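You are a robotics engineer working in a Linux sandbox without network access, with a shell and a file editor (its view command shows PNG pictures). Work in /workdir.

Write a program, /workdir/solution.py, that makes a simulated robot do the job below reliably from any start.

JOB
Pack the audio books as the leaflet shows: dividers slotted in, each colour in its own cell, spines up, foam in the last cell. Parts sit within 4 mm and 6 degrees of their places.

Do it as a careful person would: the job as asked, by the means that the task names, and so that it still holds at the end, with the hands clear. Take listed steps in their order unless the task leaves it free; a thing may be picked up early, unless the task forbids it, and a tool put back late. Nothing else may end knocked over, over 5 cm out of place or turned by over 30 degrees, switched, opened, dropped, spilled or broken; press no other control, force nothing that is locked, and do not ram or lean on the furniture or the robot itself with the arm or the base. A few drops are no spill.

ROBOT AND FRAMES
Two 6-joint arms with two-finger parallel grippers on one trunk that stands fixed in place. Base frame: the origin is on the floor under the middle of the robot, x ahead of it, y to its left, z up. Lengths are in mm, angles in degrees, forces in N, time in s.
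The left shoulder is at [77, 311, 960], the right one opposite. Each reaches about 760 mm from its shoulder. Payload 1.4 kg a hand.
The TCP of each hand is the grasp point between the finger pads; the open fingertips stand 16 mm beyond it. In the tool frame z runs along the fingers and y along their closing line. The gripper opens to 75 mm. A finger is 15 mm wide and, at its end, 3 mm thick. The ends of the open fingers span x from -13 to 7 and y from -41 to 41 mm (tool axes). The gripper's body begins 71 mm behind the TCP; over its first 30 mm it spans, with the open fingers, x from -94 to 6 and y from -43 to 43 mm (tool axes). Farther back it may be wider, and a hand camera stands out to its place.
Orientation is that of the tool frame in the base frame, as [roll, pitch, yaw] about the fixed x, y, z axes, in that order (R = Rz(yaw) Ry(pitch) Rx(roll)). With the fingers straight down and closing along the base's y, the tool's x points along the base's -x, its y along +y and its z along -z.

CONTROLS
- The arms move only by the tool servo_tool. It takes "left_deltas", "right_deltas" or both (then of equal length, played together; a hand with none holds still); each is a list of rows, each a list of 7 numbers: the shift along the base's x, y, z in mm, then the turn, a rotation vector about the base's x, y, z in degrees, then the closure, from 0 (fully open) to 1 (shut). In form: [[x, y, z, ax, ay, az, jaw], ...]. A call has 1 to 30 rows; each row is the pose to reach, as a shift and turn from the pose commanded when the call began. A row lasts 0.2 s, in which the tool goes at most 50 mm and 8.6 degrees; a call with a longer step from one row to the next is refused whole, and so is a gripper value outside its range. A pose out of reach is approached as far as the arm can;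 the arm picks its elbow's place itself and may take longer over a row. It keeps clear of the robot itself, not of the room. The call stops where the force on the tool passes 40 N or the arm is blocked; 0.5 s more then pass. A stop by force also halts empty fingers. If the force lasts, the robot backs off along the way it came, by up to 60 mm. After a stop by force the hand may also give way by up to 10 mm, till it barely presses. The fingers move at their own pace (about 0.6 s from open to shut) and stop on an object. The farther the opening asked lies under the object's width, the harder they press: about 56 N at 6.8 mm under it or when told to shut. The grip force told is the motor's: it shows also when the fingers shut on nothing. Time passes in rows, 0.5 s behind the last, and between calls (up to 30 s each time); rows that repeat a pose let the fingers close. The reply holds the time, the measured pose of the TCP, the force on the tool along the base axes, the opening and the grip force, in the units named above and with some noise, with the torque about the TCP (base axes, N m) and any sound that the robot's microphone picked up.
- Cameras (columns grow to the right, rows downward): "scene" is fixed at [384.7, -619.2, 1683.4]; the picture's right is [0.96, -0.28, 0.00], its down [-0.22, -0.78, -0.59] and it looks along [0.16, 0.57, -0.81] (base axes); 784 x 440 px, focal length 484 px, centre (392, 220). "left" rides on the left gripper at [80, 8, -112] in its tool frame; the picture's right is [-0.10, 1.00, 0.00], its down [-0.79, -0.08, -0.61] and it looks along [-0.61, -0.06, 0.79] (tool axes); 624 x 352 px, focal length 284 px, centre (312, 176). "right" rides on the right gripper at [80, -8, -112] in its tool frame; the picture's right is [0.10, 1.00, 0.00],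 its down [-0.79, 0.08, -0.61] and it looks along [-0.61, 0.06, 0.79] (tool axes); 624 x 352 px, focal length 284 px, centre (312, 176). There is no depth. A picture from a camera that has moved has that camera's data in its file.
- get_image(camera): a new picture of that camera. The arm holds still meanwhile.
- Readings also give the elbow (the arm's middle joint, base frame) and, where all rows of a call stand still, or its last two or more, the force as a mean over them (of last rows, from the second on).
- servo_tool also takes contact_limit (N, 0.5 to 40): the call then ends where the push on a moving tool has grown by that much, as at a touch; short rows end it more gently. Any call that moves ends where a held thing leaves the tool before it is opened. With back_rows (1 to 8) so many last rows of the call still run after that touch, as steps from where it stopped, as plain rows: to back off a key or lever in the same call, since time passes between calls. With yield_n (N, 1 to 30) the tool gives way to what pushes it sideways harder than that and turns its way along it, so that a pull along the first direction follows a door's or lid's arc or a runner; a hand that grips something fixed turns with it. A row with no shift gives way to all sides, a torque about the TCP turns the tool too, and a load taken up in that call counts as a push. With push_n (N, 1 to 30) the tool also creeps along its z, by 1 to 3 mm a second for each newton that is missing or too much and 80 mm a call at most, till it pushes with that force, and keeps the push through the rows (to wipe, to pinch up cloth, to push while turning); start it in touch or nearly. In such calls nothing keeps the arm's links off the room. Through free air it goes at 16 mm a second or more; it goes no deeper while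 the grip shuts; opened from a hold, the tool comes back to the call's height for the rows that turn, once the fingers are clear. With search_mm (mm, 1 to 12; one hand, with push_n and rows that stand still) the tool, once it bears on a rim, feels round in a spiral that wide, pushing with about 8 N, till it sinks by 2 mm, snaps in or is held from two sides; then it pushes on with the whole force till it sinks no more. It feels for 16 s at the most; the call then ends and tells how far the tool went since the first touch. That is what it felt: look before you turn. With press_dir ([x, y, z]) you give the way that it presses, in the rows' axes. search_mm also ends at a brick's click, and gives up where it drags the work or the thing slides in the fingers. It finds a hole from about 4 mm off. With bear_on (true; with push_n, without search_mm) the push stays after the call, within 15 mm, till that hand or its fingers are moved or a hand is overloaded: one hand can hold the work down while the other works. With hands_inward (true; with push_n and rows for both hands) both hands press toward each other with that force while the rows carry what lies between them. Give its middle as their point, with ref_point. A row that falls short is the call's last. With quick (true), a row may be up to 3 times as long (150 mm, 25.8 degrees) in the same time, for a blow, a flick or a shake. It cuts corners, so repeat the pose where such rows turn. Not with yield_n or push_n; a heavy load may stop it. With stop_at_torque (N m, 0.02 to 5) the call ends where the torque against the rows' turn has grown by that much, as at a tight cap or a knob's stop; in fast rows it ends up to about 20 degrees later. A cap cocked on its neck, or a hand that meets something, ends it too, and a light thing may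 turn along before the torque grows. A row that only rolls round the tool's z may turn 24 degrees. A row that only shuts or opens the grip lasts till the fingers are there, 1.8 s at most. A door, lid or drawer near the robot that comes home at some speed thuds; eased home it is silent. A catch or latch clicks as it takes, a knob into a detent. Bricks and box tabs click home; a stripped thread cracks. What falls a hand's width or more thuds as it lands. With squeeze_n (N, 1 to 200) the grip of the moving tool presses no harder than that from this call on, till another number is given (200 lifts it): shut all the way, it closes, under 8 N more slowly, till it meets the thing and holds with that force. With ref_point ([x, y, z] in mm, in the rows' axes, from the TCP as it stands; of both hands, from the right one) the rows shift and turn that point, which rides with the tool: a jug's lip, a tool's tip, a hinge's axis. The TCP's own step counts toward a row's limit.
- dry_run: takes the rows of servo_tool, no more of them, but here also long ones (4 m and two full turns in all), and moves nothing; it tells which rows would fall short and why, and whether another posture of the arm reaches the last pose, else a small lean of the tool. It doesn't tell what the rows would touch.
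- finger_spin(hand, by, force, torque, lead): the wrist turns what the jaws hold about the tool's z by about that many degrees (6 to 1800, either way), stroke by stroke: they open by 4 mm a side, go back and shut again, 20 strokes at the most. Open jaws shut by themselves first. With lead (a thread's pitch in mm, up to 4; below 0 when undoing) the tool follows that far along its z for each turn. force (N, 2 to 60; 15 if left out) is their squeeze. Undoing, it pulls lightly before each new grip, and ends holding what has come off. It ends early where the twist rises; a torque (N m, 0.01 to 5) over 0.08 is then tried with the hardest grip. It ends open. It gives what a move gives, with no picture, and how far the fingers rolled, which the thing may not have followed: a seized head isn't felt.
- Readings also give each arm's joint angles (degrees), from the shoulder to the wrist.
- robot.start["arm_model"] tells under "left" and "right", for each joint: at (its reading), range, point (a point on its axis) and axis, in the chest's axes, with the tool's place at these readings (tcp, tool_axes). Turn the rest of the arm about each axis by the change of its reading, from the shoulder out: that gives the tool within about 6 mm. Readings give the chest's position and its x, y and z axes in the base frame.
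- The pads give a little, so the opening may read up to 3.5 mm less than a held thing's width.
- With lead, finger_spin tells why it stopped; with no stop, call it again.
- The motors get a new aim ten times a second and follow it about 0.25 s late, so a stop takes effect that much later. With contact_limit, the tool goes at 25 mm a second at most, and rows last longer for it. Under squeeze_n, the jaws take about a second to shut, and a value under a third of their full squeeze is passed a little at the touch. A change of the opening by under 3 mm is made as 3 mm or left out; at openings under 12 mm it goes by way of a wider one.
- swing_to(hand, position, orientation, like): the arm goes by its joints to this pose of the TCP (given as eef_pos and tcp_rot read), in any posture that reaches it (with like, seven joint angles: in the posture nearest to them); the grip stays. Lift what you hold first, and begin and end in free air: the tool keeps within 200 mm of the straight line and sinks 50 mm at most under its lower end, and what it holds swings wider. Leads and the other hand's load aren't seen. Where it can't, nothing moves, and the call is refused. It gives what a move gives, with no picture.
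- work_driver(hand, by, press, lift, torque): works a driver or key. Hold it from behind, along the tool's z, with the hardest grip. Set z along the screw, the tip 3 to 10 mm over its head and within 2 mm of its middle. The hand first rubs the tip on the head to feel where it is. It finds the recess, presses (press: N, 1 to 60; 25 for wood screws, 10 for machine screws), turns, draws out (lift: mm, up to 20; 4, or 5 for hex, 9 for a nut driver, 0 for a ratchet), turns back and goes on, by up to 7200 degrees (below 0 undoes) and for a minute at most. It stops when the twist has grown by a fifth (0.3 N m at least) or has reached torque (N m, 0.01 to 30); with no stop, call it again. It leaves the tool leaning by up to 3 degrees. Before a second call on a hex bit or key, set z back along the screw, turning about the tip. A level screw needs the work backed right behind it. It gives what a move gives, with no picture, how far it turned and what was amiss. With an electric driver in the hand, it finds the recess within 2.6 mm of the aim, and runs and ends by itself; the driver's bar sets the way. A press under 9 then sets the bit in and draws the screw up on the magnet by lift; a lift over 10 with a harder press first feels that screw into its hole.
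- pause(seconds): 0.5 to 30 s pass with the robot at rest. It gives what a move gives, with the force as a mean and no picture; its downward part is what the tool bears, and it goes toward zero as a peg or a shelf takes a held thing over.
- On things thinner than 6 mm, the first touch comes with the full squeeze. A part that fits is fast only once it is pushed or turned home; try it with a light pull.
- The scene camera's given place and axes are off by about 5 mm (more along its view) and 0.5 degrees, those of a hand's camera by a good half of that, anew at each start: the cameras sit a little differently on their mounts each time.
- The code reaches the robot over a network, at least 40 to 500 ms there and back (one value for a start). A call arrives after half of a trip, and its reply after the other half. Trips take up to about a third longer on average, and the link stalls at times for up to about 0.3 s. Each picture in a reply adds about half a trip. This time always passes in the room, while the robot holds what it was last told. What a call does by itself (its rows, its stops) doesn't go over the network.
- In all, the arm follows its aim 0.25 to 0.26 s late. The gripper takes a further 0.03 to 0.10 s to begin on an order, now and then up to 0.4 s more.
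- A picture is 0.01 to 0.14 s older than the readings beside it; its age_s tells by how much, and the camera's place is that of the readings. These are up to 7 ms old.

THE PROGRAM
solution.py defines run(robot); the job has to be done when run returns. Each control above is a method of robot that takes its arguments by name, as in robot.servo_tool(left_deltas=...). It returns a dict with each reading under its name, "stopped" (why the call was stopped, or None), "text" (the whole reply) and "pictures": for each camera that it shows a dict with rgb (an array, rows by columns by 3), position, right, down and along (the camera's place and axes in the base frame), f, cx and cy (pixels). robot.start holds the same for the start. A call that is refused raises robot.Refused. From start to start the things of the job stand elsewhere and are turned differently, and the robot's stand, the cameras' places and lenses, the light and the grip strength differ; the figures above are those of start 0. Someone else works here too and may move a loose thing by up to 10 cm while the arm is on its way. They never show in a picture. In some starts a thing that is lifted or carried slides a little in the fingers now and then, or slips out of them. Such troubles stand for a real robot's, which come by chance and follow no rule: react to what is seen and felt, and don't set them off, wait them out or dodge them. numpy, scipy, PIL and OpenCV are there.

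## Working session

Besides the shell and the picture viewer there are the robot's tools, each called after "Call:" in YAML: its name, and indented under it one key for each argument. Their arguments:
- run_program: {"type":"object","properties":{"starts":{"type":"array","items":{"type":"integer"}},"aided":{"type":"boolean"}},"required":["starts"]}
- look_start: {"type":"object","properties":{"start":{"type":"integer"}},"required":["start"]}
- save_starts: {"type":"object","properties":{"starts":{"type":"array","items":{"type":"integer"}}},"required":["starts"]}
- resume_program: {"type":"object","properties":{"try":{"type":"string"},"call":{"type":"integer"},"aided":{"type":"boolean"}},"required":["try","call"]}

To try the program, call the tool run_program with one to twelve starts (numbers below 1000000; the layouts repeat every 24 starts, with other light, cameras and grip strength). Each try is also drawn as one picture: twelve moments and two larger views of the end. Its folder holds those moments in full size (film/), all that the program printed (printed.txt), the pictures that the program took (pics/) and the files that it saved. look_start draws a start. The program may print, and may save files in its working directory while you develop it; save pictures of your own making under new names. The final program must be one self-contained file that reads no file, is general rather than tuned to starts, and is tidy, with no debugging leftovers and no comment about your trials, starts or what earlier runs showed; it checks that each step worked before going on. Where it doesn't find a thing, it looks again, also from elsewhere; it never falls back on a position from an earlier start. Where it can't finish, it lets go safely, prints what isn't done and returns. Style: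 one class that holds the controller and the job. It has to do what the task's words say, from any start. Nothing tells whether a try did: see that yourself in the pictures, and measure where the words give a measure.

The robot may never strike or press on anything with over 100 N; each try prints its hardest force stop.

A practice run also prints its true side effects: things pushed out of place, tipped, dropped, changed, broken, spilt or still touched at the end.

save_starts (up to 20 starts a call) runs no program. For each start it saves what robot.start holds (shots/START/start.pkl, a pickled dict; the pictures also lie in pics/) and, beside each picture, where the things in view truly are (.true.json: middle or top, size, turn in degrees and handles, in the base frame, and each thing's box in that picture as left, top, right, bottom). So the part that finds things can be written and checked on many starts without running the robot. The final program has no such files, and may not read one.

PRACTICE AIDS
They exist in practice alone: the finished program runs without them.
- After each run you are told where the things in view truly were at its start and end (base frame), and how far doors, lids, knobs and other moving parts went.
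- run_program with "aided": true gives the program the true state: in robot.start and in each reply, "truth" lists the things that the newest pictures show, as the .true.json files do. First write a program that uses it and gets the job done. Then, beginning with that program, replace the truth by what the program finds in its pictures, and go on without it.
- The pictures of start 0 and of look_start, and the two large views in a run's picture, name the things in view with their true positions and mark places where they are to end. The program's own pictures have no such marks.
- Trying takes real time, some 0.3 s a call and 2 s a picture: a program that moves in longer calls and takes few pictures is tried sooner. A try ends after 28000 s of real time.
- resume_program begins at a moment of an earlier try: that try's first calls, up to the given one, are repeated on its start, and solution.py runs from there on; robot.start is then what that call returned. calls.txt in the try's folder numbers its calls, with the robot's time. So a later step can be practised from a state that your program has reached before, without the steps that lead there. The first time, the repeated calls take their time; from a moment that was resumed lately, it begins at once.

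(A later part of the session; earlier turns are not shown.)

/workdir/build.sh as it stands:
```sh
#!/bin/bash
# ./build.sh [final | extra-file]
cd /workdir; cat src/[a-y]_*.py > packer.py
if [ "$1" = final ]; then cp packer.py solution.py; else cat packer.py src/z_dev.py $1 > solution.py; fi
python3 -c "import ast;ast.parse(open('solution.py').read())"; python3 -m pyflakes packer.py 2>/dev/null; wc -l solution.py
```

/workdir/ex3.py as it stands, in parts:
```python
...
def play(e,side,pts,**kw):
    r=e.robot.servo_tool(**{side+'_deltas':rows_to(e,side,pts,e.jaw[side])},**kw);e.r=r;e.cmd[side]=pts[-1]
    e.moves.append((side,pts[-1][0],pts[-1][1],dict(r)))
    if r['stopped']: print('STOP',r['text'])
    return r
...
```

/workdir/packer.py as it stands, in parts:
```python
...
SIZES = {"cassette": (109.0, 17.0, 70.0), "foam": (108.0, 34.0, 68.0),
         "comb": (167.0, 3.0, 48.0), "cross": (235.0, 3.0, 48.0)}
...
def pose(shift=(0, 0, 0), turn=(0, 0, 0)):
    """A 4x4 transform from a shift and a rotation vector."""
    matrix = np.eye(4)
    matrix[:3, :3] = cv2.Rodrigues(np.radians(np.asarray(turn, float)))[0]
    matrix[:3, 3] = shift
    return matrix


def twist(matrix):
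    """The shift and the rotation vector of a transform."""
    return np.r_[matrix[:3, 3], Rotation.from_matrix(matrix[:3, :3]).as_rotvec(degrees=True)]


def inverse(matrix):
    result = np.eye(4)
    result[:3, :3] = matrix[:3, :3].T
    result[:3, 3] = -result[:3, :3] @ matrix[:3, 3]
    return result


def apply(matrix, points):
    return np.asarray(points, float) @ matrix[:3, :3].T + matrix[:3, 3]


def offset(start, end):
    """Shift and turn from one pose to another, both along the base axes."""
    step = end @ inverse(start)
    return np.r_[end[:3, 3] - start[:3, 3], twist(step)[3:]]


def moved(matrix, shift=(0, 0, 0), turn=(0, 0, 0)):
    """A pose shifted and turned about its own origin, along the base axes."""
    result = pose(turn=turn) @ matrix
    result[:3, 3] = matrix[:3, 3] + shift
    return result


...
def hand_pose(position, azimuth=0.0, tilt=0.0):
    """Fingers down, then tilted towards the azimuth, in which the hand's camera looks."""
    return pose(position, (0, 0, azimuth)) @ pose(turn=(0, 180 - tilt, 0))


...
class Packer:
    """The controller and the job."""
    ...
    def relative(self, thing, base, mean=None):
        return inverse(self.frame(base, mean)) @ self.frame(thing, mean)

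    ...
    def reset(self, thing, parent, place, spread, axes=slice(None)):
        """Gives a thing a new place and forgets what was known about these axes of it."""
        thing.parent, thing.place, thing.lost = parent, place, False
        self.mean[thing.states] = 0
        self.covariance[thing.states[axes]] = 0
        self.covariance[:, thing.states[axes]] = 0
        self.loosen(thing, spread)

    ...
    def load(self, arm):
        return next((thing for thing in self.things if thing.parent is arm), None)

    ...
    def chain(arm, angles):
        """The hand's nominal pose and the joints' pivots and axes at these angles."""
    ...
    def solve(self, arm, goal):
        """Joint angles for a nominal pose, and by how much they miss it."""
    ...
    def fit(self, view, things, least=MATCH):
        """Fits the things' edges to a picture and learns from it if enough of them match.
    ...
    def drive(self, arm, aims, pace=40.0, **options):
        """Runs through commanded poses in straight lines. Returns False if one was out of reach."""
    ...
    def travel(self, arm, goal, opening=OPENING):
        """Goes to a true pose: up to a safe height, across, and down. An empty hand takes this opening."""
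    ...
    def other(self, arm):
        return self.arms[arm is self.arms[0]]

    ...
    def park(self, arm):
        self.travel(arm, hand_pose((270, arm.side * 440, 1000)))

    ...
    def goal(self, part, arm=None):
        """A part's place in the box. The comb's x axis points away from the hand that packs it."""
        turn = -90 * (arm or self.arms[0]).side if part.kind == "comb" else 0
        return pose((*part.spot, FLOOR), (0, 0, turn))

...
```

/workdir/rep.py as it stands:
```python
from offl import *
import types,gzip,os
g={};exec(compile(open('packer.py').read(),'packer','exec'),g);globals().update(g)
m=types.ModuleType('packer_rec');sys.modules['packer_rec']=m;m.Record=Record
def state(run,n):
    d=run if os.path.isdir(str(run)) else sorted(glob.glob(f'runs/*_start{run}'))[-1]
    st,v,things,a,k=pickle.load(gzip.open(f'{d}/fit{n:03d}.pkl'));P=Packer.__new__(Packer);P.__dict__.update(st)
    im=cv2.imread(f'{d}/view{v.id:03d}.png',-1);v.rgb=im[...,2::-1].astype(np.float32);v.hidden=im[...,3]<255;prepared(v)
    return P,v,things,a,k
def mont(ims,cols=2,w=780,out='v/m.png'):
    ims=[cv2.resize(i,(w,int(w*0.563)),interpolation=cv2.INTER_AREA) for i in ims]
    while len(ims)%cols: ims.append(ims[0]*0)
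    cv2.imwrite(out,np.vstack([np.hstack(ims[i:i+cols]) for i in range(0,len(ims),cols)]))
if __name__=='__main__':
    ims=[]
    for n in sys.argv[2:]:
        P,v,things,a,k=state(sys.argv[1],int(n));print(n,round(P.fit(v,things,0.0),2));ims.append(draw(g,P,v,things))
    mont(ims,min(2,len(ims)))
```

View /workdir/v/m.png

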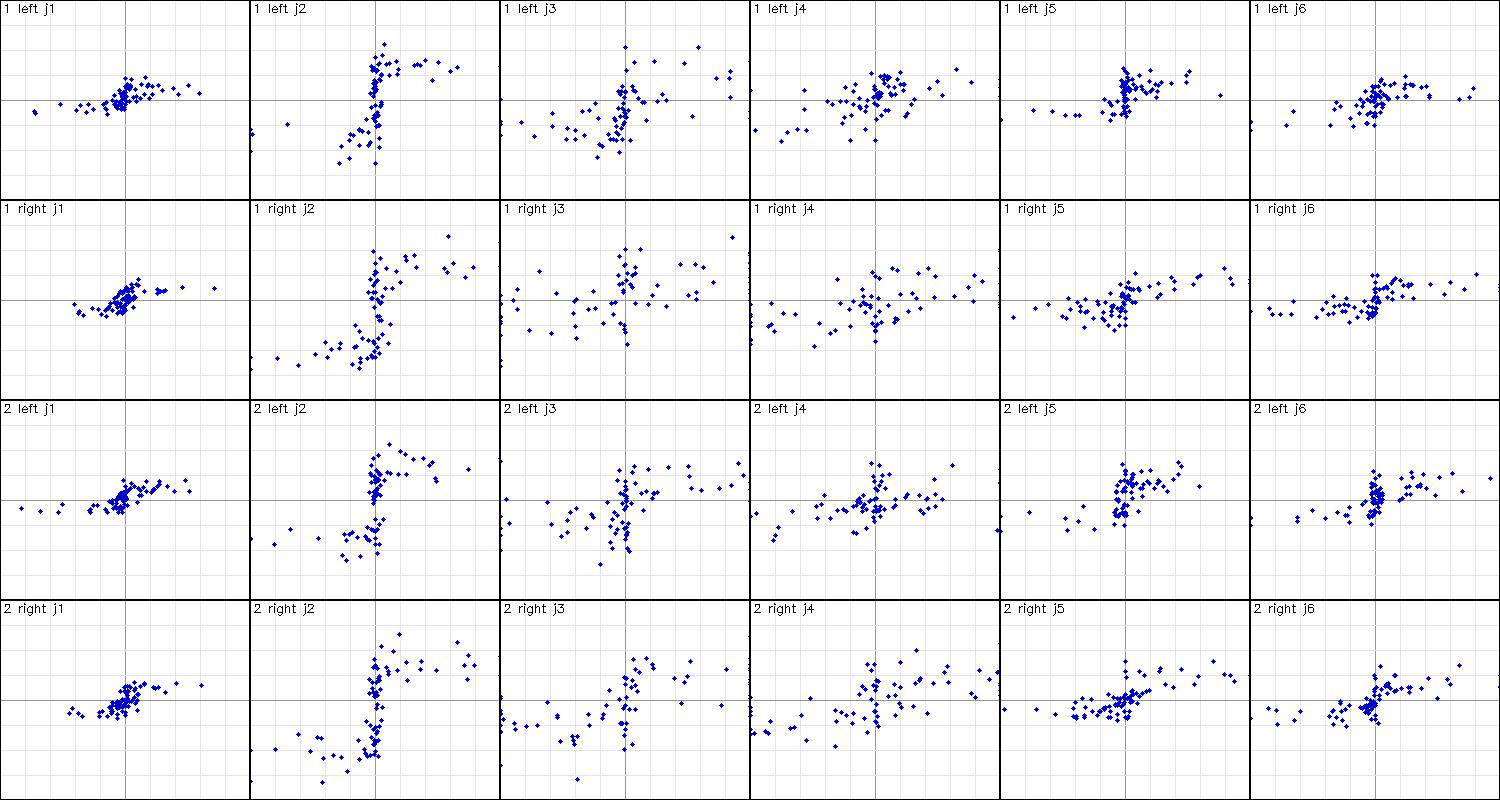

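```bash
cd /workdir; export OMP_NUM_THREADS=1 OPENBLAS_NUM_THREADS=1; cat > t12.py <<'EOF'
from rep import *
def jac(arm,q):
    hand,piv,ax=Packer.chain(arm,q);return np.vstack([np.radians(np.cross(ax,hand[:3,3]-piv).T),ax.T])
arm,rows=pickle.load(open(f'runs/011_start1/play.pkl','rb'))[0]
np.set_printoptions(precision=2,suppress=True,linewidth=220,floatmode='fixed',sign=' ')
for a,b in list(zip(rows,rows[1:]))[:34]:
    J=jac(arm,b[2]);S=lambda x,y:np.linalg.solve(J,offset(x,y))
    print('dc',S(a[0],b[0])[1:4],'dq',S(a[1],b[1])[1:4],'dqj',(b[2]-a[2])[1:4],'lag',S(b[1],b[0])[1:4],'cart',offset(b[1],b[0])[[0,2,4]])
EOF
python3 t12.py
```

```text
dc [-0.17  0.15 -0.16] dq [ 0.18 -0.55  0.28] dqj [ 0.20 -0.60  0.30] lag [ 1.11 -1.16  0.45] cart [ 1.17 -2.80  0.05]
dc [-0.09  0.14 -0.21] dq [ 0.30 -0.34  0.12] dqj [ 0.30 -0.30  0.00] lag [ 0.72 -0.68  0.12] cart [ 1.05 -2.17 -0.08]
dc [-0.10  0.74 -0.90] dq [-0.02 -0.00 -0.47] dqj [ 0.00  0.00 -0.50] lag [ 0.64  0.06 -0.31] cart [ 0.11 -4.71  0.31]
dc [ 0.44  0.29  0.52] dq [ 0.47  0.39 -0.00] dqj [ 0.40  0.40  0.10] lag [ 0.61 -0.05  0.21] cart [-1.22 -3.86  0.81]
dc [-0.31  0.08 -0.30] dq [-0.02  0.43 -0.39] dqj [ 0.00  0.40 -0.40] lag [ 0.33 -0.41  0.30] cart [-0.63 -0.55  0.08]
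dc [-1.94  2.68 -1.26] dq [-0.68  1.82 -0.60] dqj [-0.80  2.00 -0.80] lag [-0.92  0.43 -0.34] cart [ 0.40  4.36 -0.86]
dc [ 0.48 -1.10  0.72] dq [ 0.06 -0.60  0.66] dqj [ 0.00 -0.50  0.60] lag [-0.51 -0.08 -0.27] cart [ 1.36  3.68 -0.77]
dc [ 1.13 -1.64  0.71] dq [ 0.06 -1.45  0.30] dqj [ 0.10 -1.40  0.40] lag [ 0.58 -0.27  0.12] cart [-0.95 -2.86  0.33]
dc [-0.22  0.04 -0.21] dq [-0.01 -0.02 -0.02] dqj [ 0.00 -0.10  0.00] lag [ 0.38 -0.21 -0.07] cart [-0.14 -1.82 -0.19]
dc [ 0.00 -0.00 -0.00] dq [ 0.04 -0.05  0.05] dqj [ 0.00  0.00  0.00] lag [ 0.34 -0.17 -0.11] cart [-0.04 -1.72 -0.09]
dc [ 0.24 -0.66  0.64] dq [-0.08 -0.13  0.20] dqj [ 0.00 -0.20  0.20] lag [ 0.66 -0.70  0.32] cart [ 0.32 -1.57  0.15]
dc [-1.70  1.32 -1.46] dq [-0.13  0.02 -0.65] dqj [ 0.00 -0.20 -0.40] lag [-0.91  0.59 -0.48] cart [-0.30  3.66 -0.84]
dc [ 0.97 -1.41  1.01] dq [ 0.12 -0.17  0.27] dqj [ 0.00  0.10  0.00] lag [-0.06 -0.65  0.26] cart [ 1.70  3.18 -0.48]
dc [-1.15  1.04 -0.85] dq [-0.30  0.21 -0.57] dqj [-0.20  0.00 -0.30] lag [-0.91  0.18 -0.02] cart [ 0.47  5.59 -0.44]
dc [ 0.50 -0.75  0.70] dq [ 0.10 -0.20  0.18] dqj [ 0.00  0.00  0.00] lag [-0.51 -0.37  0.50] cart [ 0.39  5.21 -0.15]
dc [-0.70 -1.54  1.78] dq [-0.50 -1.17  1.93] dqj [-0.60 -1.10  1.90] lag [-0.69 -0.78  0.35] cart [ 1.64  8.09 -1.13]
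dc [ 1.51 -1.73  0.38] dq [ 0.01 -1.81  0.26] dqj [ 0.00 -1.90  0.30] lag [ 0.86 -0.73  0.46] cart [ 1.16 -2.77  0.64]
dc [ 1.21 -0.84  0.43] dq [ 1.52 -0.99  0.60] dqj [ 1.50 -0.90  0.60] lag [ 0.58 -0.62  0.32] cart [ 0.97 -1.34  0.24]
dc [ 0.20  0.17 -0.12] dq [ 0.07 -0.00  0.06] dqj [ 0.10 -0.10  0.10] lag [ 0.70 -0.45  0.13] cart [ 0.81 -2.99  0.32]
dc [-0.16  0.63 -0.43] dq [-0.05  0.01 -0.32] dqj [ 0.00  0.00 -0.30] lag [ 0.59  0.17  0.03] cart [-0.79 -4.92  0.65]
dc [-0.00  0.00 -0.00] dq [ 0.00  0.02 -0.02] dqj [ 0.00  0.00  0.00] lag [ 0.59  0.15  0.05] cart [-0.79 -4.82  0.65]
dc [ 0.19 -0.06  0.01] dq [ 0.29 -0.08  0.28] dqj [ 0.20  0.00  0.10] lag [ 0.49  0.16 -0.22] cart [ 0.76 -4.24  0.21]
dc [-0.44 -0.45 -0.73] dq [ 0.13 -0.12 -0.84] dqj [ 0.20 -0.10 -0.80] lag [-0.08 -0.16 -0.10] cart [ 0.14  1.22 -0.47]
dc [ 1.64 -2.33 -0.63] dq [ 0.86 -2.07 -0.69] dqj [ 0.80 -2.10 -0.60] lag [ 0.71 -0.45 -0.02] cart [ 1.30 -3.09  0.34]
dc [ 0.75 -1.53  2.99] dq [ 0.78 -1.45  2.72] dqj [ 0.70 -1.40  2.70] lag [ 0.68 -0.52  0.25] cart [ 1.12 -2.61  0.38]
dc [-0.20  0.54  0.03] dq [ 0.10 -0.09  0.60] dqj [ 0.10 -0.10  0.50] lag [ 0.39  0.10 -0.33] cart [ 0.44 -3.20  0.20]
dc [ 0.81 -1.61  1.96] dq [ 0.43 -0.80  1.25] dqj [ 0.40 -0.80  1.30] lag [ 0.77 -0.70  0.38] cart [-0.31 -2.62  0.05]
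dc [ 2.93 -2.67 -0.89] dq [ 3.02 -2.96 -0.43] dqj [ 3.00 -2.80 -0.50] lag [ 0.67 -0.43 -0.09] cart [ 1.92 -3.02  0.33]
dc [-4.79  6.60 -3.60] dq [-3.51  6.41 -3.88] dqj [-3.90  7.00 -4.30] lag [-0.58 -0.23  0.20] cart [ 1.09  5.27 -0.38]
dc [ 0.36 -0.12  0.63] dq [-0.07 -0.01  0.51] dqj [ 0.00  0.10  0.50] lag [-0.16 -0.33  0.32] cart [ 0.66  2.51 -0.23]
dc [-0.41  1.36 -0.66] dq [-0.18  1.36 -0.59] dqj [-0.20  1.20 -0.50] lag [-0.40 -0.32  0.25] cart [ 0.54  4.01 -0.68]
dc [-0.00  0.00 -0.00] dq [-0.02  0.04 -0.01] dqj [ 0.00  0.00  0.00] lag [-0.38 -0.36  0.26] cart [ 0.64  4.01 -0.68]
dc [-0.50  1.00 -0.52] dq [-0.24  0.66 -0.42] dqj [-0.30  0.90 -0.50] lag [-0.63 -0.03  0.18] cart [ 0.08  4.44 -0.56]
dc [-0.14  0.33  0.05] dq [-0.13  0.26  0.08] dqj [-0.20  0.30  0.00] lag [-0.64  0.03  0.15] cart [-0.51  4.30 -0.52]
```

```bash
cd /workdir; export OMP_NUM_THREADS=1 OPENBLAS_NUM_THREADS=1; cat > t12.py <<'EOF'
from rep import *
from scipy.optimize import least_squares
def jac(arm,q):
    hand,piv,ax=Packer.chain(arm,q);return np.vstack([np.radians(np.cross(ax,hand[:3,3]-piv).T),ax.T])
np.set_printoptions(precision=2,suppress=True,linewidth=220,floatmode='fixed',sign=' ')
for s in(1,2):
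  for arm,rows in pickle.load(open(f'runs/011_start{s}/play.pkl','rb')):
    rows=rows[2:]
    Js=np.array([jac(arm,r[2]) for r in rows]);lag=np.array([np.linalg.solve(J,offset(r[1],r[0])) for J,r in zip(Js,rows)])
    dc=np.array([np.linalg.solve(J,offset(a[0],b[0])) for J,a,b in zip(Js[1:],rows,rows[1:])])
    def res(p): return np.clip(lag[:-1]+dc*0.9,p[6:]-p[:6],p[6:]+p[:6])-lag[1:]
    p=least_squares(lambda p:res(p).ravel(),np.r_[[.3]*6,[0]*6]).x;r=res(p)
    c=np.einsum('nij,nj->ni',Js[1:],r);c0=np.einsum('nij,nj->ni',Js[1:],lag[1:]-lag[:-1])
    print(s,arm.name,'b',p[:6],'bias',p[6:]);print('    res',r.std(0),'cart',c.std(0),'naive',c0.std(0),'ac',np.array([np.corrcoef(c[1:,k],c[:-1,k])[0,1] for k in range(3)]))
EOF
python3 t12.py
```

```text
1 left b [ 0.19  0.77  0.49  0.31  0.29  0.28] bias [ 0.04 -0.10 -0.13 -0.02  0.03 -0.08]
    res [ 0.09  0.14  0.28  0.25  0.12  0.13] cart [ 0.70  0.61  0.85  0.14  0.16  0.12] naive [ 0.98  1.23  2.93  0.34  0.50  0.27] ac [ 0.22 -0.06  0.15]
1 right b [ 0.20  0.94  0.44  0.38  0.29  0.24] bias [ 0.01 -0.19  0.09 -0.10  0.04  0.03]
    res [ 0.08  0.17  0.35  0.29  0.14  0.11] cart [ 0.80  0.72  1.73  0.16  0.23  0.12] naive [ 1.23  1.46  5.47  0.49  0.67  0.25] ac [-0.01 -0.01  0.01]
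1 left b [ 0.18  0.97  0.49  0.45  0.34  0.28] bias [ 0.06 -0.19  0.08 -0.22  0.13  0.00]
    res [ 0.07  0.22  0.42  0.33  0.14  0.13] cart [ 0.86  0.82  1.65  0.19  0.23  0.12] naive [ 1.30  1.10  5.09  0.45  0.66  0.24] ac [-0.00  0.15  0.08]
2 left b [ 0.20  0.78  0.44  0.25  0.41  0.33] bias [ 0.04 -0.07 -0.10 -0.05  0.01 -0.02]
    res [ 0.08  0.13  0.28  0.25  0.13  0.12] cart [ 0.68  0.56  0.90  0.16  0.17  0.11] naive [ 1.06  1.09  2.88  0.36  0.45  0.29] ac [ 0.15 -0.05  0.02]
2 right b [ 0.25  0.90  0.48  0.39  0.35  0.30] bias [ 0.01 -0.20 -0.02 -0.04  0.12  0.02]
    res [ 0.08  0.17  0.29  0.25  0.14  0.13] cart [ 0.80  0.82  1.37  0.18  0.19  0.13] naive [ 1.72  1.45  5.96  0.52  0.77  0.30] ac [ 0.03  0.14  0.04]
2 left b [ 0.17  0.98  0.47  0.41  0.44  0.27] bias [ 0.04 -0.20  0.08 -0.36  0.00  0.01]
    res [ 0.07  0.23  0.47  0.36  0.11  0.13] cart [ 0.90  0.85  1.55  0.15  0.23  0.12] naive [ 1.16  1.07  4.93  0.42  0.64  0.21] ac [-0.22  0.02 -0.10]
```

```bash
cd /workdir; cat > ex5.py <<'EOF'
PLAY=np.array([0.2,0.86,0.47,0.36,0.35,0.28]);SAG=np.array([0,-0.14,0,-0.1,0,0])
def jac(arm,q):
    hand,piv,ax=Packer.chain(arm,q);return np.vstack([np.radians(np.cross(ax,hand[:3,3]-piv).T),ax.T])
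def go(P,arm,aim,pace,trim,k=1.0,hold=0):
    J=jac(arm,arm.angles);dq=np.linalg.solve(J,offset(arm.reading,aim));s=np.clip(dq/0.06,-1,1)
    lead=(J@(SAG+k*PLAY*s+trim)).reshape(2,3)
    P.drive(arm,[moved(arm.reading,*lead)]+[moved(aim,*lead)]*(1+hold),pace)
    return dq,np.linalg.solve(J,offset(arm.reading,aim))
def _main(P):
    rng=np.random.default_rng(1);out=[];pt=(50,0,70)
    for arm,pos,tilt in((P.arms[0],(400,60,900),8),(P.arms[1],(500,-40,900),28)):
        P.park(P.other(arm))
        base=hand_pose(pos,0,tilt);P.travel(arm,base);base=arm.command
        for k in range(24):
            gain=(0,0.4)[k%2];pace=(2,6)[k//2%2]
            aim=moved(base,rng.normal(size=3)*4,rng.normal(size=3)*1);trim=np.zeros(6);miss=[];jj=[]
            for it in range(5):
                dq,e=go(P,arm,aim,pace,trim);jj.append((dq,e,trim));trim=trim+gain*e;miss.append(apply(arm.reading,pt)-apply(aim,pt))
            aim=moved(aim,(0,0,-14));dq,e=go(P,arm,aim,pace,0);miss.append(apply(arm.reading,pt)-apply(aim,pt));jj.append((dq,e,trim*0))
            out.append((arm.name,gain,pace,np.array(miss),np.array(jj)))
    pickle.dump(out,open('play.pkl','wb'))
EOF
./build.sh ex5.py
```

```text
1632 solution.py
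```

Call:
run_program:
  starts: [3,4]

```text
start 3: the program ran to its end; ended at 583 s after 292 calls; force stops 0; side effects: none; picture: runs/012_start3/film.png
truly, at the start (base frame, mm): cassette box middle [623.0, 49.0, 768.0], turned -101.0 degrees; comb divider middle [495.0, 392.0, 770.0], turned 0.0 degrees; cross divider middle [495.0, 432.0, 770.0], turned 0.0 degrees; cross divider middle [495.0, -332.0, 770.0], turned 0.0 degrees; cross divider middle [495.0, -372.0, 770.0], turned 0.0 degrees; boxed cassette middle [429.0, -205.0, 781.0], turned -90.0 degrees; boxed cassette middle [561.0, 345.0, 781.0], turned -90.0 degrees; boxed cassette middle [561.0, -285.0, 781.0], turned -90.0 degrees; boxed cassette middle [561.0, 305.0, 781.0], turned -90.0 degrees; boxed cassette middle [429.0, -245.0, 781.0], turned -90.0 degrees; boxed cassette middle [429.0, 345.0, 781.0], turned -90.0 degrees; boxed cassette middle [429.0, -285.0, 781.0], turned -90.0 degrees; boxed cassette middle [561.0, 265.0, 781.0], turned -90.0 degrees; boxed cassette middle [429.0, 305.0, 781.0], turned -90.0 degrees; boxed cassette middle [561.0, -205.0, 781.0], turned -90.0 degrees; boxed cassette middle [429.0, -165.0, 781.0], turned -90.0 degrees
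truly, at the end (base frame, mm): cassette box middle [623.0, 49.0, 768.0], turned -101.0 degrees; comb divider middle [495.0, 392.0, 770.0], turned 0.0 degrees; cross divider middle [495.0, 432.0, 770.0], turned 0.0 degrees; cross divider middle [495.0, -332.0, 770.0], turned 0.0 degrees; cross divider middle [495.0, -372.0, 770.0], turned 0.0 degrees; boxed cassette middle [429.0, -205.0, 781.0], turned -90.0 degrees; boxed cassette middle [561.0, 345.0, 781.0], turned -90.0 degrees; boxed cassette middle [561.0, -285.0, 781.0], turned -90.0 degrees; boxed cassette middle [561.0, 305.0, 781.0], turned -90.0 degrees; boxed cassette middle [429.0, -245.0, 781.0], turned -90.0 degrees; boxed cassette middle [429.0, 345.0, 781.0], turned -90.0 degrees; boxed cassette middle [429.0, -285.0, 781.0], turned -90.0 degrees; boxed cassette middle [561.0, 265.0, 781.0], turned -90.0 degrees; boxed cassette middle [429.0, 305.0, 781.0], turned -90.0 degrees; boxed cassette middle [561.0, -205.0, 781.0], turned -90.0 degrees; boxed cassette middle [429.0, -165.0, 781.0], turned -90.0 degrees

start 4: the program ran to its end; ended at 624 s after 292 calls; force stops 0; side effects: none; picture: runs/012_start4/film.png
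truly, at the start (base frame, mm): cassette box middle [619.0, 57.0, 768.0], turned -78.0 degrees; comb divider middle [445.0, 442.0, 770.0], turned 0.0 degrees; cross divider middle [445.0, 482.0, 770.0], turned 0.0 degrees; cross divider middle [445.0, -282.0, 770.0], turned 0.0 degrees; cross divider middle [445.0, -322.0, 770.0], turned 0.0 degrees; boxed cassette middle [379.0, -155.0, 781.0], turned -90.0 degrees; boxed cassette middle [511.0, 395.0, 781.0], turned -90.0 degrees; boxed cassette middle [511.0, -235.0, 781.0], turned -90.0 degrees; boxed cassette middle [511.0, 355.0, 781.0], turned -90.0 degrees; boxed cassette middle [379.0, -195.0, 781.0], turned -90.0 degrees; boxed cassette middle [379.0, 395.0, 781.0], turned -90.0 degrees; boxed cassette middle [379.0, -235.0, 781.0], turned -90.0 degrees; boxed cassette middle [511.0, 315.0, 781.0], turned -90.0 degrees; boxed cassette middle [379.0, 355.0, 781.0], turned -90.0 degrees; boxed cassette middle [511.0, -155.0, 781.0], turned -90.0 degrees; boxed cassette middle [379.0, -115.0, 781.0], turned -90.0 degrees
truly, at the end (base frame, mm): cassette box middle [619.0, 57.0, 768.0], turned -78.0 degrees; comb divider middle [445.0, 442.0, 770.0], turned 0.0 degrees; cross divider middle [445.0, 482.0, 770.0], turned 0.0 degrees; cross divider middle [445.0, -282.0, 770.0], turned 0.0 degrees; cross divider middle [445.0, -322.0, 770.0], turned 0.0 degrees; boxed cassette middle [379.0, -155.0, 781.0], turned -90.0 degrees; boxed cassette middle [511.0, 395.0, 781.0], turned -90.0 degrees; boxed cassette middle [511.0, -235.0, 781.0], turned -90.0 degrees; boxed cassette middle [511.0, 355.0, 781.0], turned -90.0 degrees; boxed cassette middle [379.0, -195.0, 781.0], turned -90.0 degrees; boxed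 cassette middle [379.0, 395.0, 781.0], turned -90.0 degrees; boxed cassette middle [379.0, -235.0, 781.0], turned -90.0 degrees; boxed cassette middle [511.0, 315.0, 781.0], turned -90.0 degrees; boxed cassette middle [379.0, 355.0, 781.0], turned -90.0 degrees; boxed cassette middle [511.0, -155.0, 781.0], turned -90.0 degrees; boxed cassette middle [379.0, -115.0, 781.0], turned -90.0 degrees
```

```bash
cd /workdir; cat > t13.py <<'EOF'
import pickle,numpy as np
np.set_printoptions(precision=2,suppress=True,linewidth=220,floatmode='fixed',sign=' ')
D=[pickle.load(open(f'runs/012_start{s}/play.pkl','rb')) for s in(3,4)]
for gain in(0,.4):
  for pace in(2,6):
    m=np.array([o[3] for d in D for o in d if o[1]==gain and o[2]==pace]);print(gain,pace,*np.sqrt((m**2).mean(0)))
for d in D:
  for n in('left','right'):
    print(n,'down mean',np.mean([o[3][-1] for o in d if o[0]==n],0),'sd',np.std([o[3][-1] for o in d if o[0]==n],0))
    j=np.vstack([o[4][[0,5]] for o in d if o[0]==n])
    for sg in(1,-1): print('   ',sg,np.array([j[sg*j[:,0,k]>0.4,1,k].mean() for k in range(6)]),np.array([j[sg*j[:,0,k]>0.4,1,k].std() for k in range(6)]))
EOF
python3 t13.py 2>/dev/null
```

```text
0 2 [ 1.55  1.01  1.17] [ 1.77  1.04  1.33] [ 1.30  1.24  1.32] [ 1.81  1.47  1.67] [ 1.46  1.25  1.41] [ 0.74  0.87  1.38]
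0 6 [ 1.52  1.19  1.80] [ 1.45  1.22  1.43] [ 1.14  0.77  1.06] [ 0.98  0.79  0.78] [ 1.11  0.99  0.63] [ 0.80  0.96  1.62]
0.4 2 [ 1.00  1.08  1.39] [ 1.69  1.66  1.71] [ 2.02  1.95  1.79] [ 1.72  1.51  1.66] [ 1.49  1.32  1.62] [ 1.09  0.96  1.59]
0.4 6 [ 1.67  1.08  1.74] [ 1.64  1.06  1.88] [ 1.26  0.90  1.37] [ 1.09  0.85  1.35] [ 0.89  0.79  1.03] [ 0.77  0.77  1.39]
left down mean [-0.21  0.19 -0.68] sd [ 0.82  0.75  1.24]
    1 [-0.04  0.11 -0.24  0.03 -0.09  0.08] [ 0.06  0.17  0.34  0.27  0.17  0.15]
    -1 [-0.12  0.18 -0.19  0.19 -0.09 -0.16] [ 0.07  0.11  0.37  0.29  0.15  0.14]
right down mean [ 0.23 -0.29 -1.01] sd [ 0.95  1.18  0.94]
    1 [-0.02 -0.21  0.19  0.04  0.03  0.03] [ 0.07  0.21  0.45  0.24  0.15  0.12]
    -1 [-0.03 -0.22  0.19 -0.08 -0.01 -0.05] [ 0.05  0.21  0.39  0.35  0.08  0.19]
left down mean [-0.04 -0.09 -0.85] sd [ 0.86  0.79  0.74]
    1 [-0.04 -0.22  0.22 -0.23  0.04 -0.01] [ 0.10  0.16  0.28  0.26  0.15  0.13]
    -1 [-0.06 -0.08  0.21 -0.13 -0.09 -0.15] [ 0.09  0.15  0.28  0.25  0.17  0.16]
right down mean [ 0.17  0.12 -1.01] sd [ 0.72  0.70  1.66]
    1 [-0.06 -0.24  0.05 -0.10 -0.01  0.03] [ 0.07  0.16  0.38  0.28  0.12  0.15]
    -1 [-0.06 -0.11  0.32  0.06 -0.00 -0.04] [ 0.05  0.20  0.30  0.34  0.10  0.16]
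```

```bash
cd /workdir; cat > ex5.py <<'EOF'
PLAY=np.array([0.2,0.86,0.47,0.36,0.35,0.28]);SAG=np.array([0,-0.14,0,-0.1,0,0]);NOISE=np.array([.07,.15,.3,.27,.13,.13])
def jac(arm,q):
    hand,piv,ax=Packer.chain(arm,q);return np.vstack([np.radians(np.cross(ax,hand[:3,3]-piv).T),ax.T])
def go(P,arm,aim,pace,th,pre=True):
    J=jac(arm,arm.angles);dq=np.linalg.solve(J,offset(arm.reading,aim));s=np.clip(dq/th,-1,1)
    lead=(J@(SAG+PLAY*s)).reshape(2,3)
    P.drive(arm,[moved(arm.reading,*lead)]*pre+[moved(aim,*lead)],pace)
def _main(P):
    rng=np.random.default_rng(1);out=[];pt=(50,0,70)
    for arm,pos,tilt in((P.arms[0],(400,60,900),8),(P.arms[1],(500,-40,900),28)):
        P.park(P.other(arm))
        base=hand_pose(pos,0,tilt);P.travel(arm,base);base=arm.command
        for k in range(72):
            v=k%6;th=(0.06,NOISE,2*NOISE)[v%3];pace,pre=((8,True),(40,False))[v//3]
            aim=moved(base,rng.normal(size=3)*4,rng.normal(size=3)*1);miss=[]
            for it in range(4):
                go(P,arm,aim,pace,th,pre);miss.append(apply(arm.reading,pt)-apply(aim,pt))
            aim=moved(arm.reading,(0,0,-10));go(P,arm,aim,pace,th,pre);miss.append(apply(arm.reading,pt)-apply(aim,pt))
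            out.append((arm.name,v,np.array(miss)))
    pickle.dump(out,open('play.pkl','wb'))
EOF
./build.sh ex5.py
```

```text
1631 solution.py
```

Call:
run_program:
  starts: [5]

```text
start 5: the program ran to its end; ended at 972 s after 724 calls; force stops 0; side effects: none; picture: runs/013_start5/film.png
truly, at the start (base frame, mm): cassette box middle [635.0, 62.0, 768.0], turned -108.0 degrees; comb divider middle [495.0, 442.0, 770.0], turned 0.0 degrees; cross divider middle [495.0, 482.0, 770.0], turned 0.0 degrees; cross divider middle [495.0, -282.0, 770.0], turned 0.0 degrees; cross divider middle [495.0, -322.0, 770.0], turned 0.0 degrees; boxed cassette middle [429.0, -155.0, 781.0], turned -90.0 degrees; boxed cassette middle [561.0, 395.0, 781.0], turned -90.0 degrees; boxed cassette middle [561.0, -235.0, 781.0], turned -90.0 degrees; boxed cassette middle [561.0, 355.0, 781.0], turned -90.0 degrees; boxed cassette middle [429.0, -195.0, 781.0], turned -90.0 degrees; boxed cassette middle [429.0, 395.0, 781.0], turned -90.0 degrees; boxed cassette middle [429.0, -235.0, 781.0], turned -90.0 degrees; boxed cassette middle [561.0, 315.0, 781.0], turned -90.0 degrees; boxed cassette middle [429.0, 355.0, 781.0], turned -90.0 degrees; boxed cassette middle [561.0, -155.0, 781.0], turned -90.0 degrees; boxed cassette middle [429.0, -115.0, 781.0], turned -90.0 degrees
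truly, at the end (base frame, mm): cassette box middle [635.0, 62.0, 768.0], turned -108.0 degrees; comb divider middle [495.0, 442.0, 770.0], turned 0.0 degrees; cross divider middle [495.0, 482.0, 770.0], turned 0.0 degrees; cross divider middle [495.0, -282.0, 770.0], turned 0.0 degrees; cross divider middle [495.0, -322.0, 770.0], turned 0.0 degrees; boxed cassette middle [429.0, -155.0, 781.0], turned -90.0 degrees; boxed cassette middle [561.0, 395.0, 781.0], turned -90.0 degrees; boxed cassette middle [561.0, -235.0, 781.0], turned -90.0 degrees; boxed cassette middle [561.0, 355.0, 781.0], turned -90.0 degrees; boxed cassette middle [429.0, -195.0, 781.0], turned -90.0 degrees; boxed cassette middle [429.0, 395.0, 781.0], turned -90.0 degrees; boxed cassette middle [429.0, -235.0, 781.0], turned -90.0 degrees; boxed cassette middle [561.0, 315.0, 781.0], turned -90.0 degrees; boxed cassette middle [429.0, 355.0, 781.0], turned -90.0 degrees; boxed cassette middle [561.0, -155.0, 781.0], turned -90.0 degrees; boxed cassette middle [429.0, -115.0, 781.0], turned -90.0 degrees
```

```bash
cd /workdir; cat > t13.py <<'EOF'
import pickle,numpy as np
np.set_printoptions(precision=2,suppress=True,linewidth=220,floatmode='fixed',sign=' ')
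d=pickle.load(open(f'runs/013_start5/play.pkl','rb'))
for v in range(6):
    m=np.array([o[2] for o in d if o[1]==v]);print(v,*np.sqrt((m**2).mean(0)),m[:,-1].mean(0))
for n in('left','right'): print(np.mean([o[2] for o in d if o[0]==n],0))
EOF
python3 t13.py 2>/dev/null
```

```text
0 [ 1.36  1.06  1.43] [ 1.37  1.08  1.30] [ 1.31  1.28  0.93] [ 1.05  1.47  1.03] [ 0.54  0.77  1.37] [-0.03  0.48 -1.10]
1 [ 1.01  1.10  1.27] [ 0.86  0.98  1.00] [ 0.91  0.74  0.86] [ 0.70  0.72  0.66] [ 0.65  0.73  1.87] [-0.33  0.15 -1.44]
2 [ 0.99  0.97  1.26] [ 0.90  0.90  1.18] [ 0.64  0.69  0.85] [ 0.53  0.65  0.81] [ 0.73  0.82  1.39] [-0.08  0.60 -0.38]
3 [ 1.17  1.53  2.12] [ 1.26  0.95  1.07] [ 0.93  0.89  0.83] [ 1.33  0.96  0.89] [ 0.99  1.04  2.15] [-0.03  0.38 -1.58]
4 [ 1.62  1.45  2.31] [ 1.19  0.86  1.64] [ 1.01  0.73  1.08] [ 0.91  0.75  0.99] [ 0.89  0.98  2.31] [ 0.08  0.35 -1.62]
5 [ 1.12  1.15  1.51] [ 0.87  0.82  0.95] [ 0.83  0.62  0.93] [ 0.68  0.61  0.76] [ 1.28  0.98  1.92] [ 0.63  0.61 -0.32]
[[-0.10  0.73 -0.32]
 [ 0.12  0.41 -0.12]
 [-0.09  0.46 -0.14]
 [ 0.21  0.35 -0.04]
 [-0.29  0.65 -1.30]]
[[ 0.13  0.26 -0.94]
 [ 0.47  0.43 -0.29]
 [ 0.22  0.09 -0.26]
 [ 0.19  0.35 -0.12]
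 [ 0.37  0.21 -0.85]]
```

```bash
cd /workdir; export OMP_NUM_THREADS=1 OPENBLAS_NUM_THREADS=1; cat > t14.py <<'EOF'
from rep import *
import re
np.set_printoptions(precision=1,suppress=True,linewidth=220,floatmode='fixed',sign=' ')
for s in sys.argv[1:]:
    L=open(f'runs/010_start{s}/log.txt').read().split('\n')
    for i,l in enumerate(L):
        if l.startswith('INSPECT') and L[i-2].startswith('      fit') and 'box' in L[i-2]:
            out=''
            for j in(2,1):
                P,v,things,a,k=state(f'runs/010_start{s}',int(L[i-j].split()[1]))
                part=max(things[1:],key=lambda p:P.covariance[p.states[2],p.states[2]]) if j==2 else P.parts[idx];idx=P.parts.index(part)
                P.fit(v,things);m0=part.match;goal=min((P.goal(part,a) for a in P.arms),key=lambda g:np.abs(twist(inverse(g)@P.relative(part,P.box))).sum())
                H=SIZES[part.kind][0]/2
                P.reset(part,P.box,goal,(1,1,1.5,1.5,1,0.4));m1=P.fit(v,[part],9)
                alt=[]
                for end in(-1,1):
                    P.reset(part,P.box,goal@pose((end*H,0,0),(0,end*np.degrees(np.arcsin(24/H)),0))@pose((-end*H,0,0)),(4,1,3,1.5,3,0.4));alt.append(P.fit(v,[part],9))
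                P.reset(part,P.box,goal@pose((0,0,24)),(2,1,4,1.5,4,0.4));alt.append(P.fit(v,[part],9))
                out+=f' | {m0:.2f} {m1:.2f} alt '+' '.join(f'{x:.2f}' for x in alt)
            print(s,f'{part.name[:12]:12}',out)
EOF
python3 t14.py 55 > v/a.txt & python3 t14.py 68 > v/b.txt; wait; cat v/a.txt v/b.txt
```

```text
55 comb divider  | 0.60 0.61 alt 0.58 0.55 0.63 | 0.62 0.70 alt 0.54 0.67 0.71
55 cross divide  | 0.74 0.75 alt 0.24 0.24 0.50 | 0.70 0.72 alt 0.71 0.68 0.69
55 cross divide  | 0.63 0.64 alt 0.34 0.39 0.41 | 0.43 0.47 alt 0.42 0.32 0.36
55 cross divide  | 0.61 0.57 alt 0.33 0.38 0.44 | 0.71 0.70 alt 0.73 0.70 0.76
55 cross divide  | 0.69 0.62 alt 0.43 0.34 0.59 | 0.47 0.46 alt 0.50 0.45 0.47
55 red cassette  | 0.78 0.79 alt 0.23 0.23 0.46 | 0.75 0.83 alt 0.59 0.48 0.50
55 red cassette  | 0.84 0.84 alt 0.37 0.23 0.59 | 0.67 0.88 alt nan 0.72 0.64
55 yellow casse  | 0.76 0.72 alt 0.30 0.25 0.65 | 0.62 0.88 alt 0.67 0.53 0.54
55 yellow casse  | 0.82 0.83 alt 0.41 0.24 0.54 | 0.69 0.80 alt nan 0.62 0.56
55 blue cassett  | 0.65 0.65 alt 0.32 0.26 0.51 | 0.79 0.82 alt 0.55 0.44 0.44
55 blue cassett  | 0.55 0.52 alt 0.39 0.33 0.59 | 0.62 0.53 alt 0.79 0.51 0.44
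55 white casset  | 0.72 0.73 alt 0.23 0.16 0.54 | 0.85 0.94 alt 0.69 0.62 0.71
55 white casset  | 0.51 0.47 alt 0.29 0.34 0.70 | 0.82 0.80 alt 0.00 0.31 0.51
55 green casset  | 0.64 0.63 alt 0.20 0.38 0.33 | 0.81 0.87 alt 0.57 0.67 0.59
55 green casset  | 0.89 0.90 alt 0.30 0.36 0.59 | 0.70 0.91 alt 0.00 0.55 0.54
55 orange casse  | 0.86 0.86 alt 0.25 0.32 0.55 | 0.62 0.69 alt 0.51 0.49 0.73
55 orange casse  | 0.53 0.49 alt 0.33 0.68 0.43 | 0.47 0.51 alt 0.47 0.41 0.49
68 comb divider  | 0.72 0.74 alt 0.75 0.60 0.77 | 0.78 0.78 alt 0.63 0.86 0.70
68 cross divide  | 0.80 0.80 alt 0.32 0.29 0.52 | 0.59 0.66 alt 0.79 0.83 0.79
68 cross divide  | 0.62 0.67 alt 0.34 0.35 0.37 | 0.53 0.57 alt 0.57 0.56 0.63
68 cross divide  | 0.67 0.73 alt 0.46 0.36 0.71 | 0.65 0.66 alt 0.72 0.56 0.76
68 red cassette  | 0.85 0.85 alt 0.27 0.32 0.45 | 0.46 0.86 alt 0.55 0.47 0.46
68 red cassette  | 0.89 0.89 alt 0.41 0.25 0.69 | 0.74 0.76 alt 0.48 0.69 0.66
68 yellow casse  | 0.82 0.80 alt 0.33 0.28 0.68 | 0.60 0.76 alt 0.58 0.51 0.39
68 yellow casse  | 0.86 0.92 alt 0.34 0.26 0.57 | 0.73 0.85 alt 0.64 0.53 0.60
68 blue cassett  | 0.76 0.76 alt 0.25 0.27 0.62 | 0.78 0.77 alt 0.56 0.67 0.59
68 blue cassett  | 0.83 0.82 alt 0.36 0.44 0.65 | 0.63 0.65 alt 0.72 0.68 0.63
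68 white casset  | 0.75 0.75 alt 0.25 0.26 0.72 | 0.86 0.85 alt 0.64 0.55 0.53
68 white casset  | 0.69 0.64 alt 0.33 0.36 0.63 | 0.90 0.94 alt 0.77 0.50 0.58
68 green casset  | 0.69 0.67 alt 0.24 0.35 nan | 0.75 0.85 alt 0.67 0.54 0.87
68 green casset  | 0.94 0.93 alt 0.32 0.36 0.52 | 0.59 0.96 alt 0.73 0.71 0.74
68 green casset  | 0.95 0.94 alt 0.33 0.30 0.54 | 0.82 0.96 alt 0.73 0.67 0.94
68 orange casse  | 0.93 0.93 alt 0.26 0.44 0.60 | 0.81 0.66 alt 0.57 0.59 0.57
68 orange casse  | 0.72 0.73 alt 0.29 0.43 0.61 | 0.81 0.80 alt 0.69 0.69 0.78
68 purple casse  | 0.77 0.77 alt 0.29 0.27 0.64 | 0.84 0.86 alt 0.62 0.69 0.74
68 purple casse  | 0.92 0.92 alt 0.34 0.37 0.65 | 0.83 0.84 alt 0.74 0.70 0.82
68 foam          | 0.19 0.21 alt 0.21 0.17 0.32 | 0.49 0.52 alt 0.42 0.49 0.63
```

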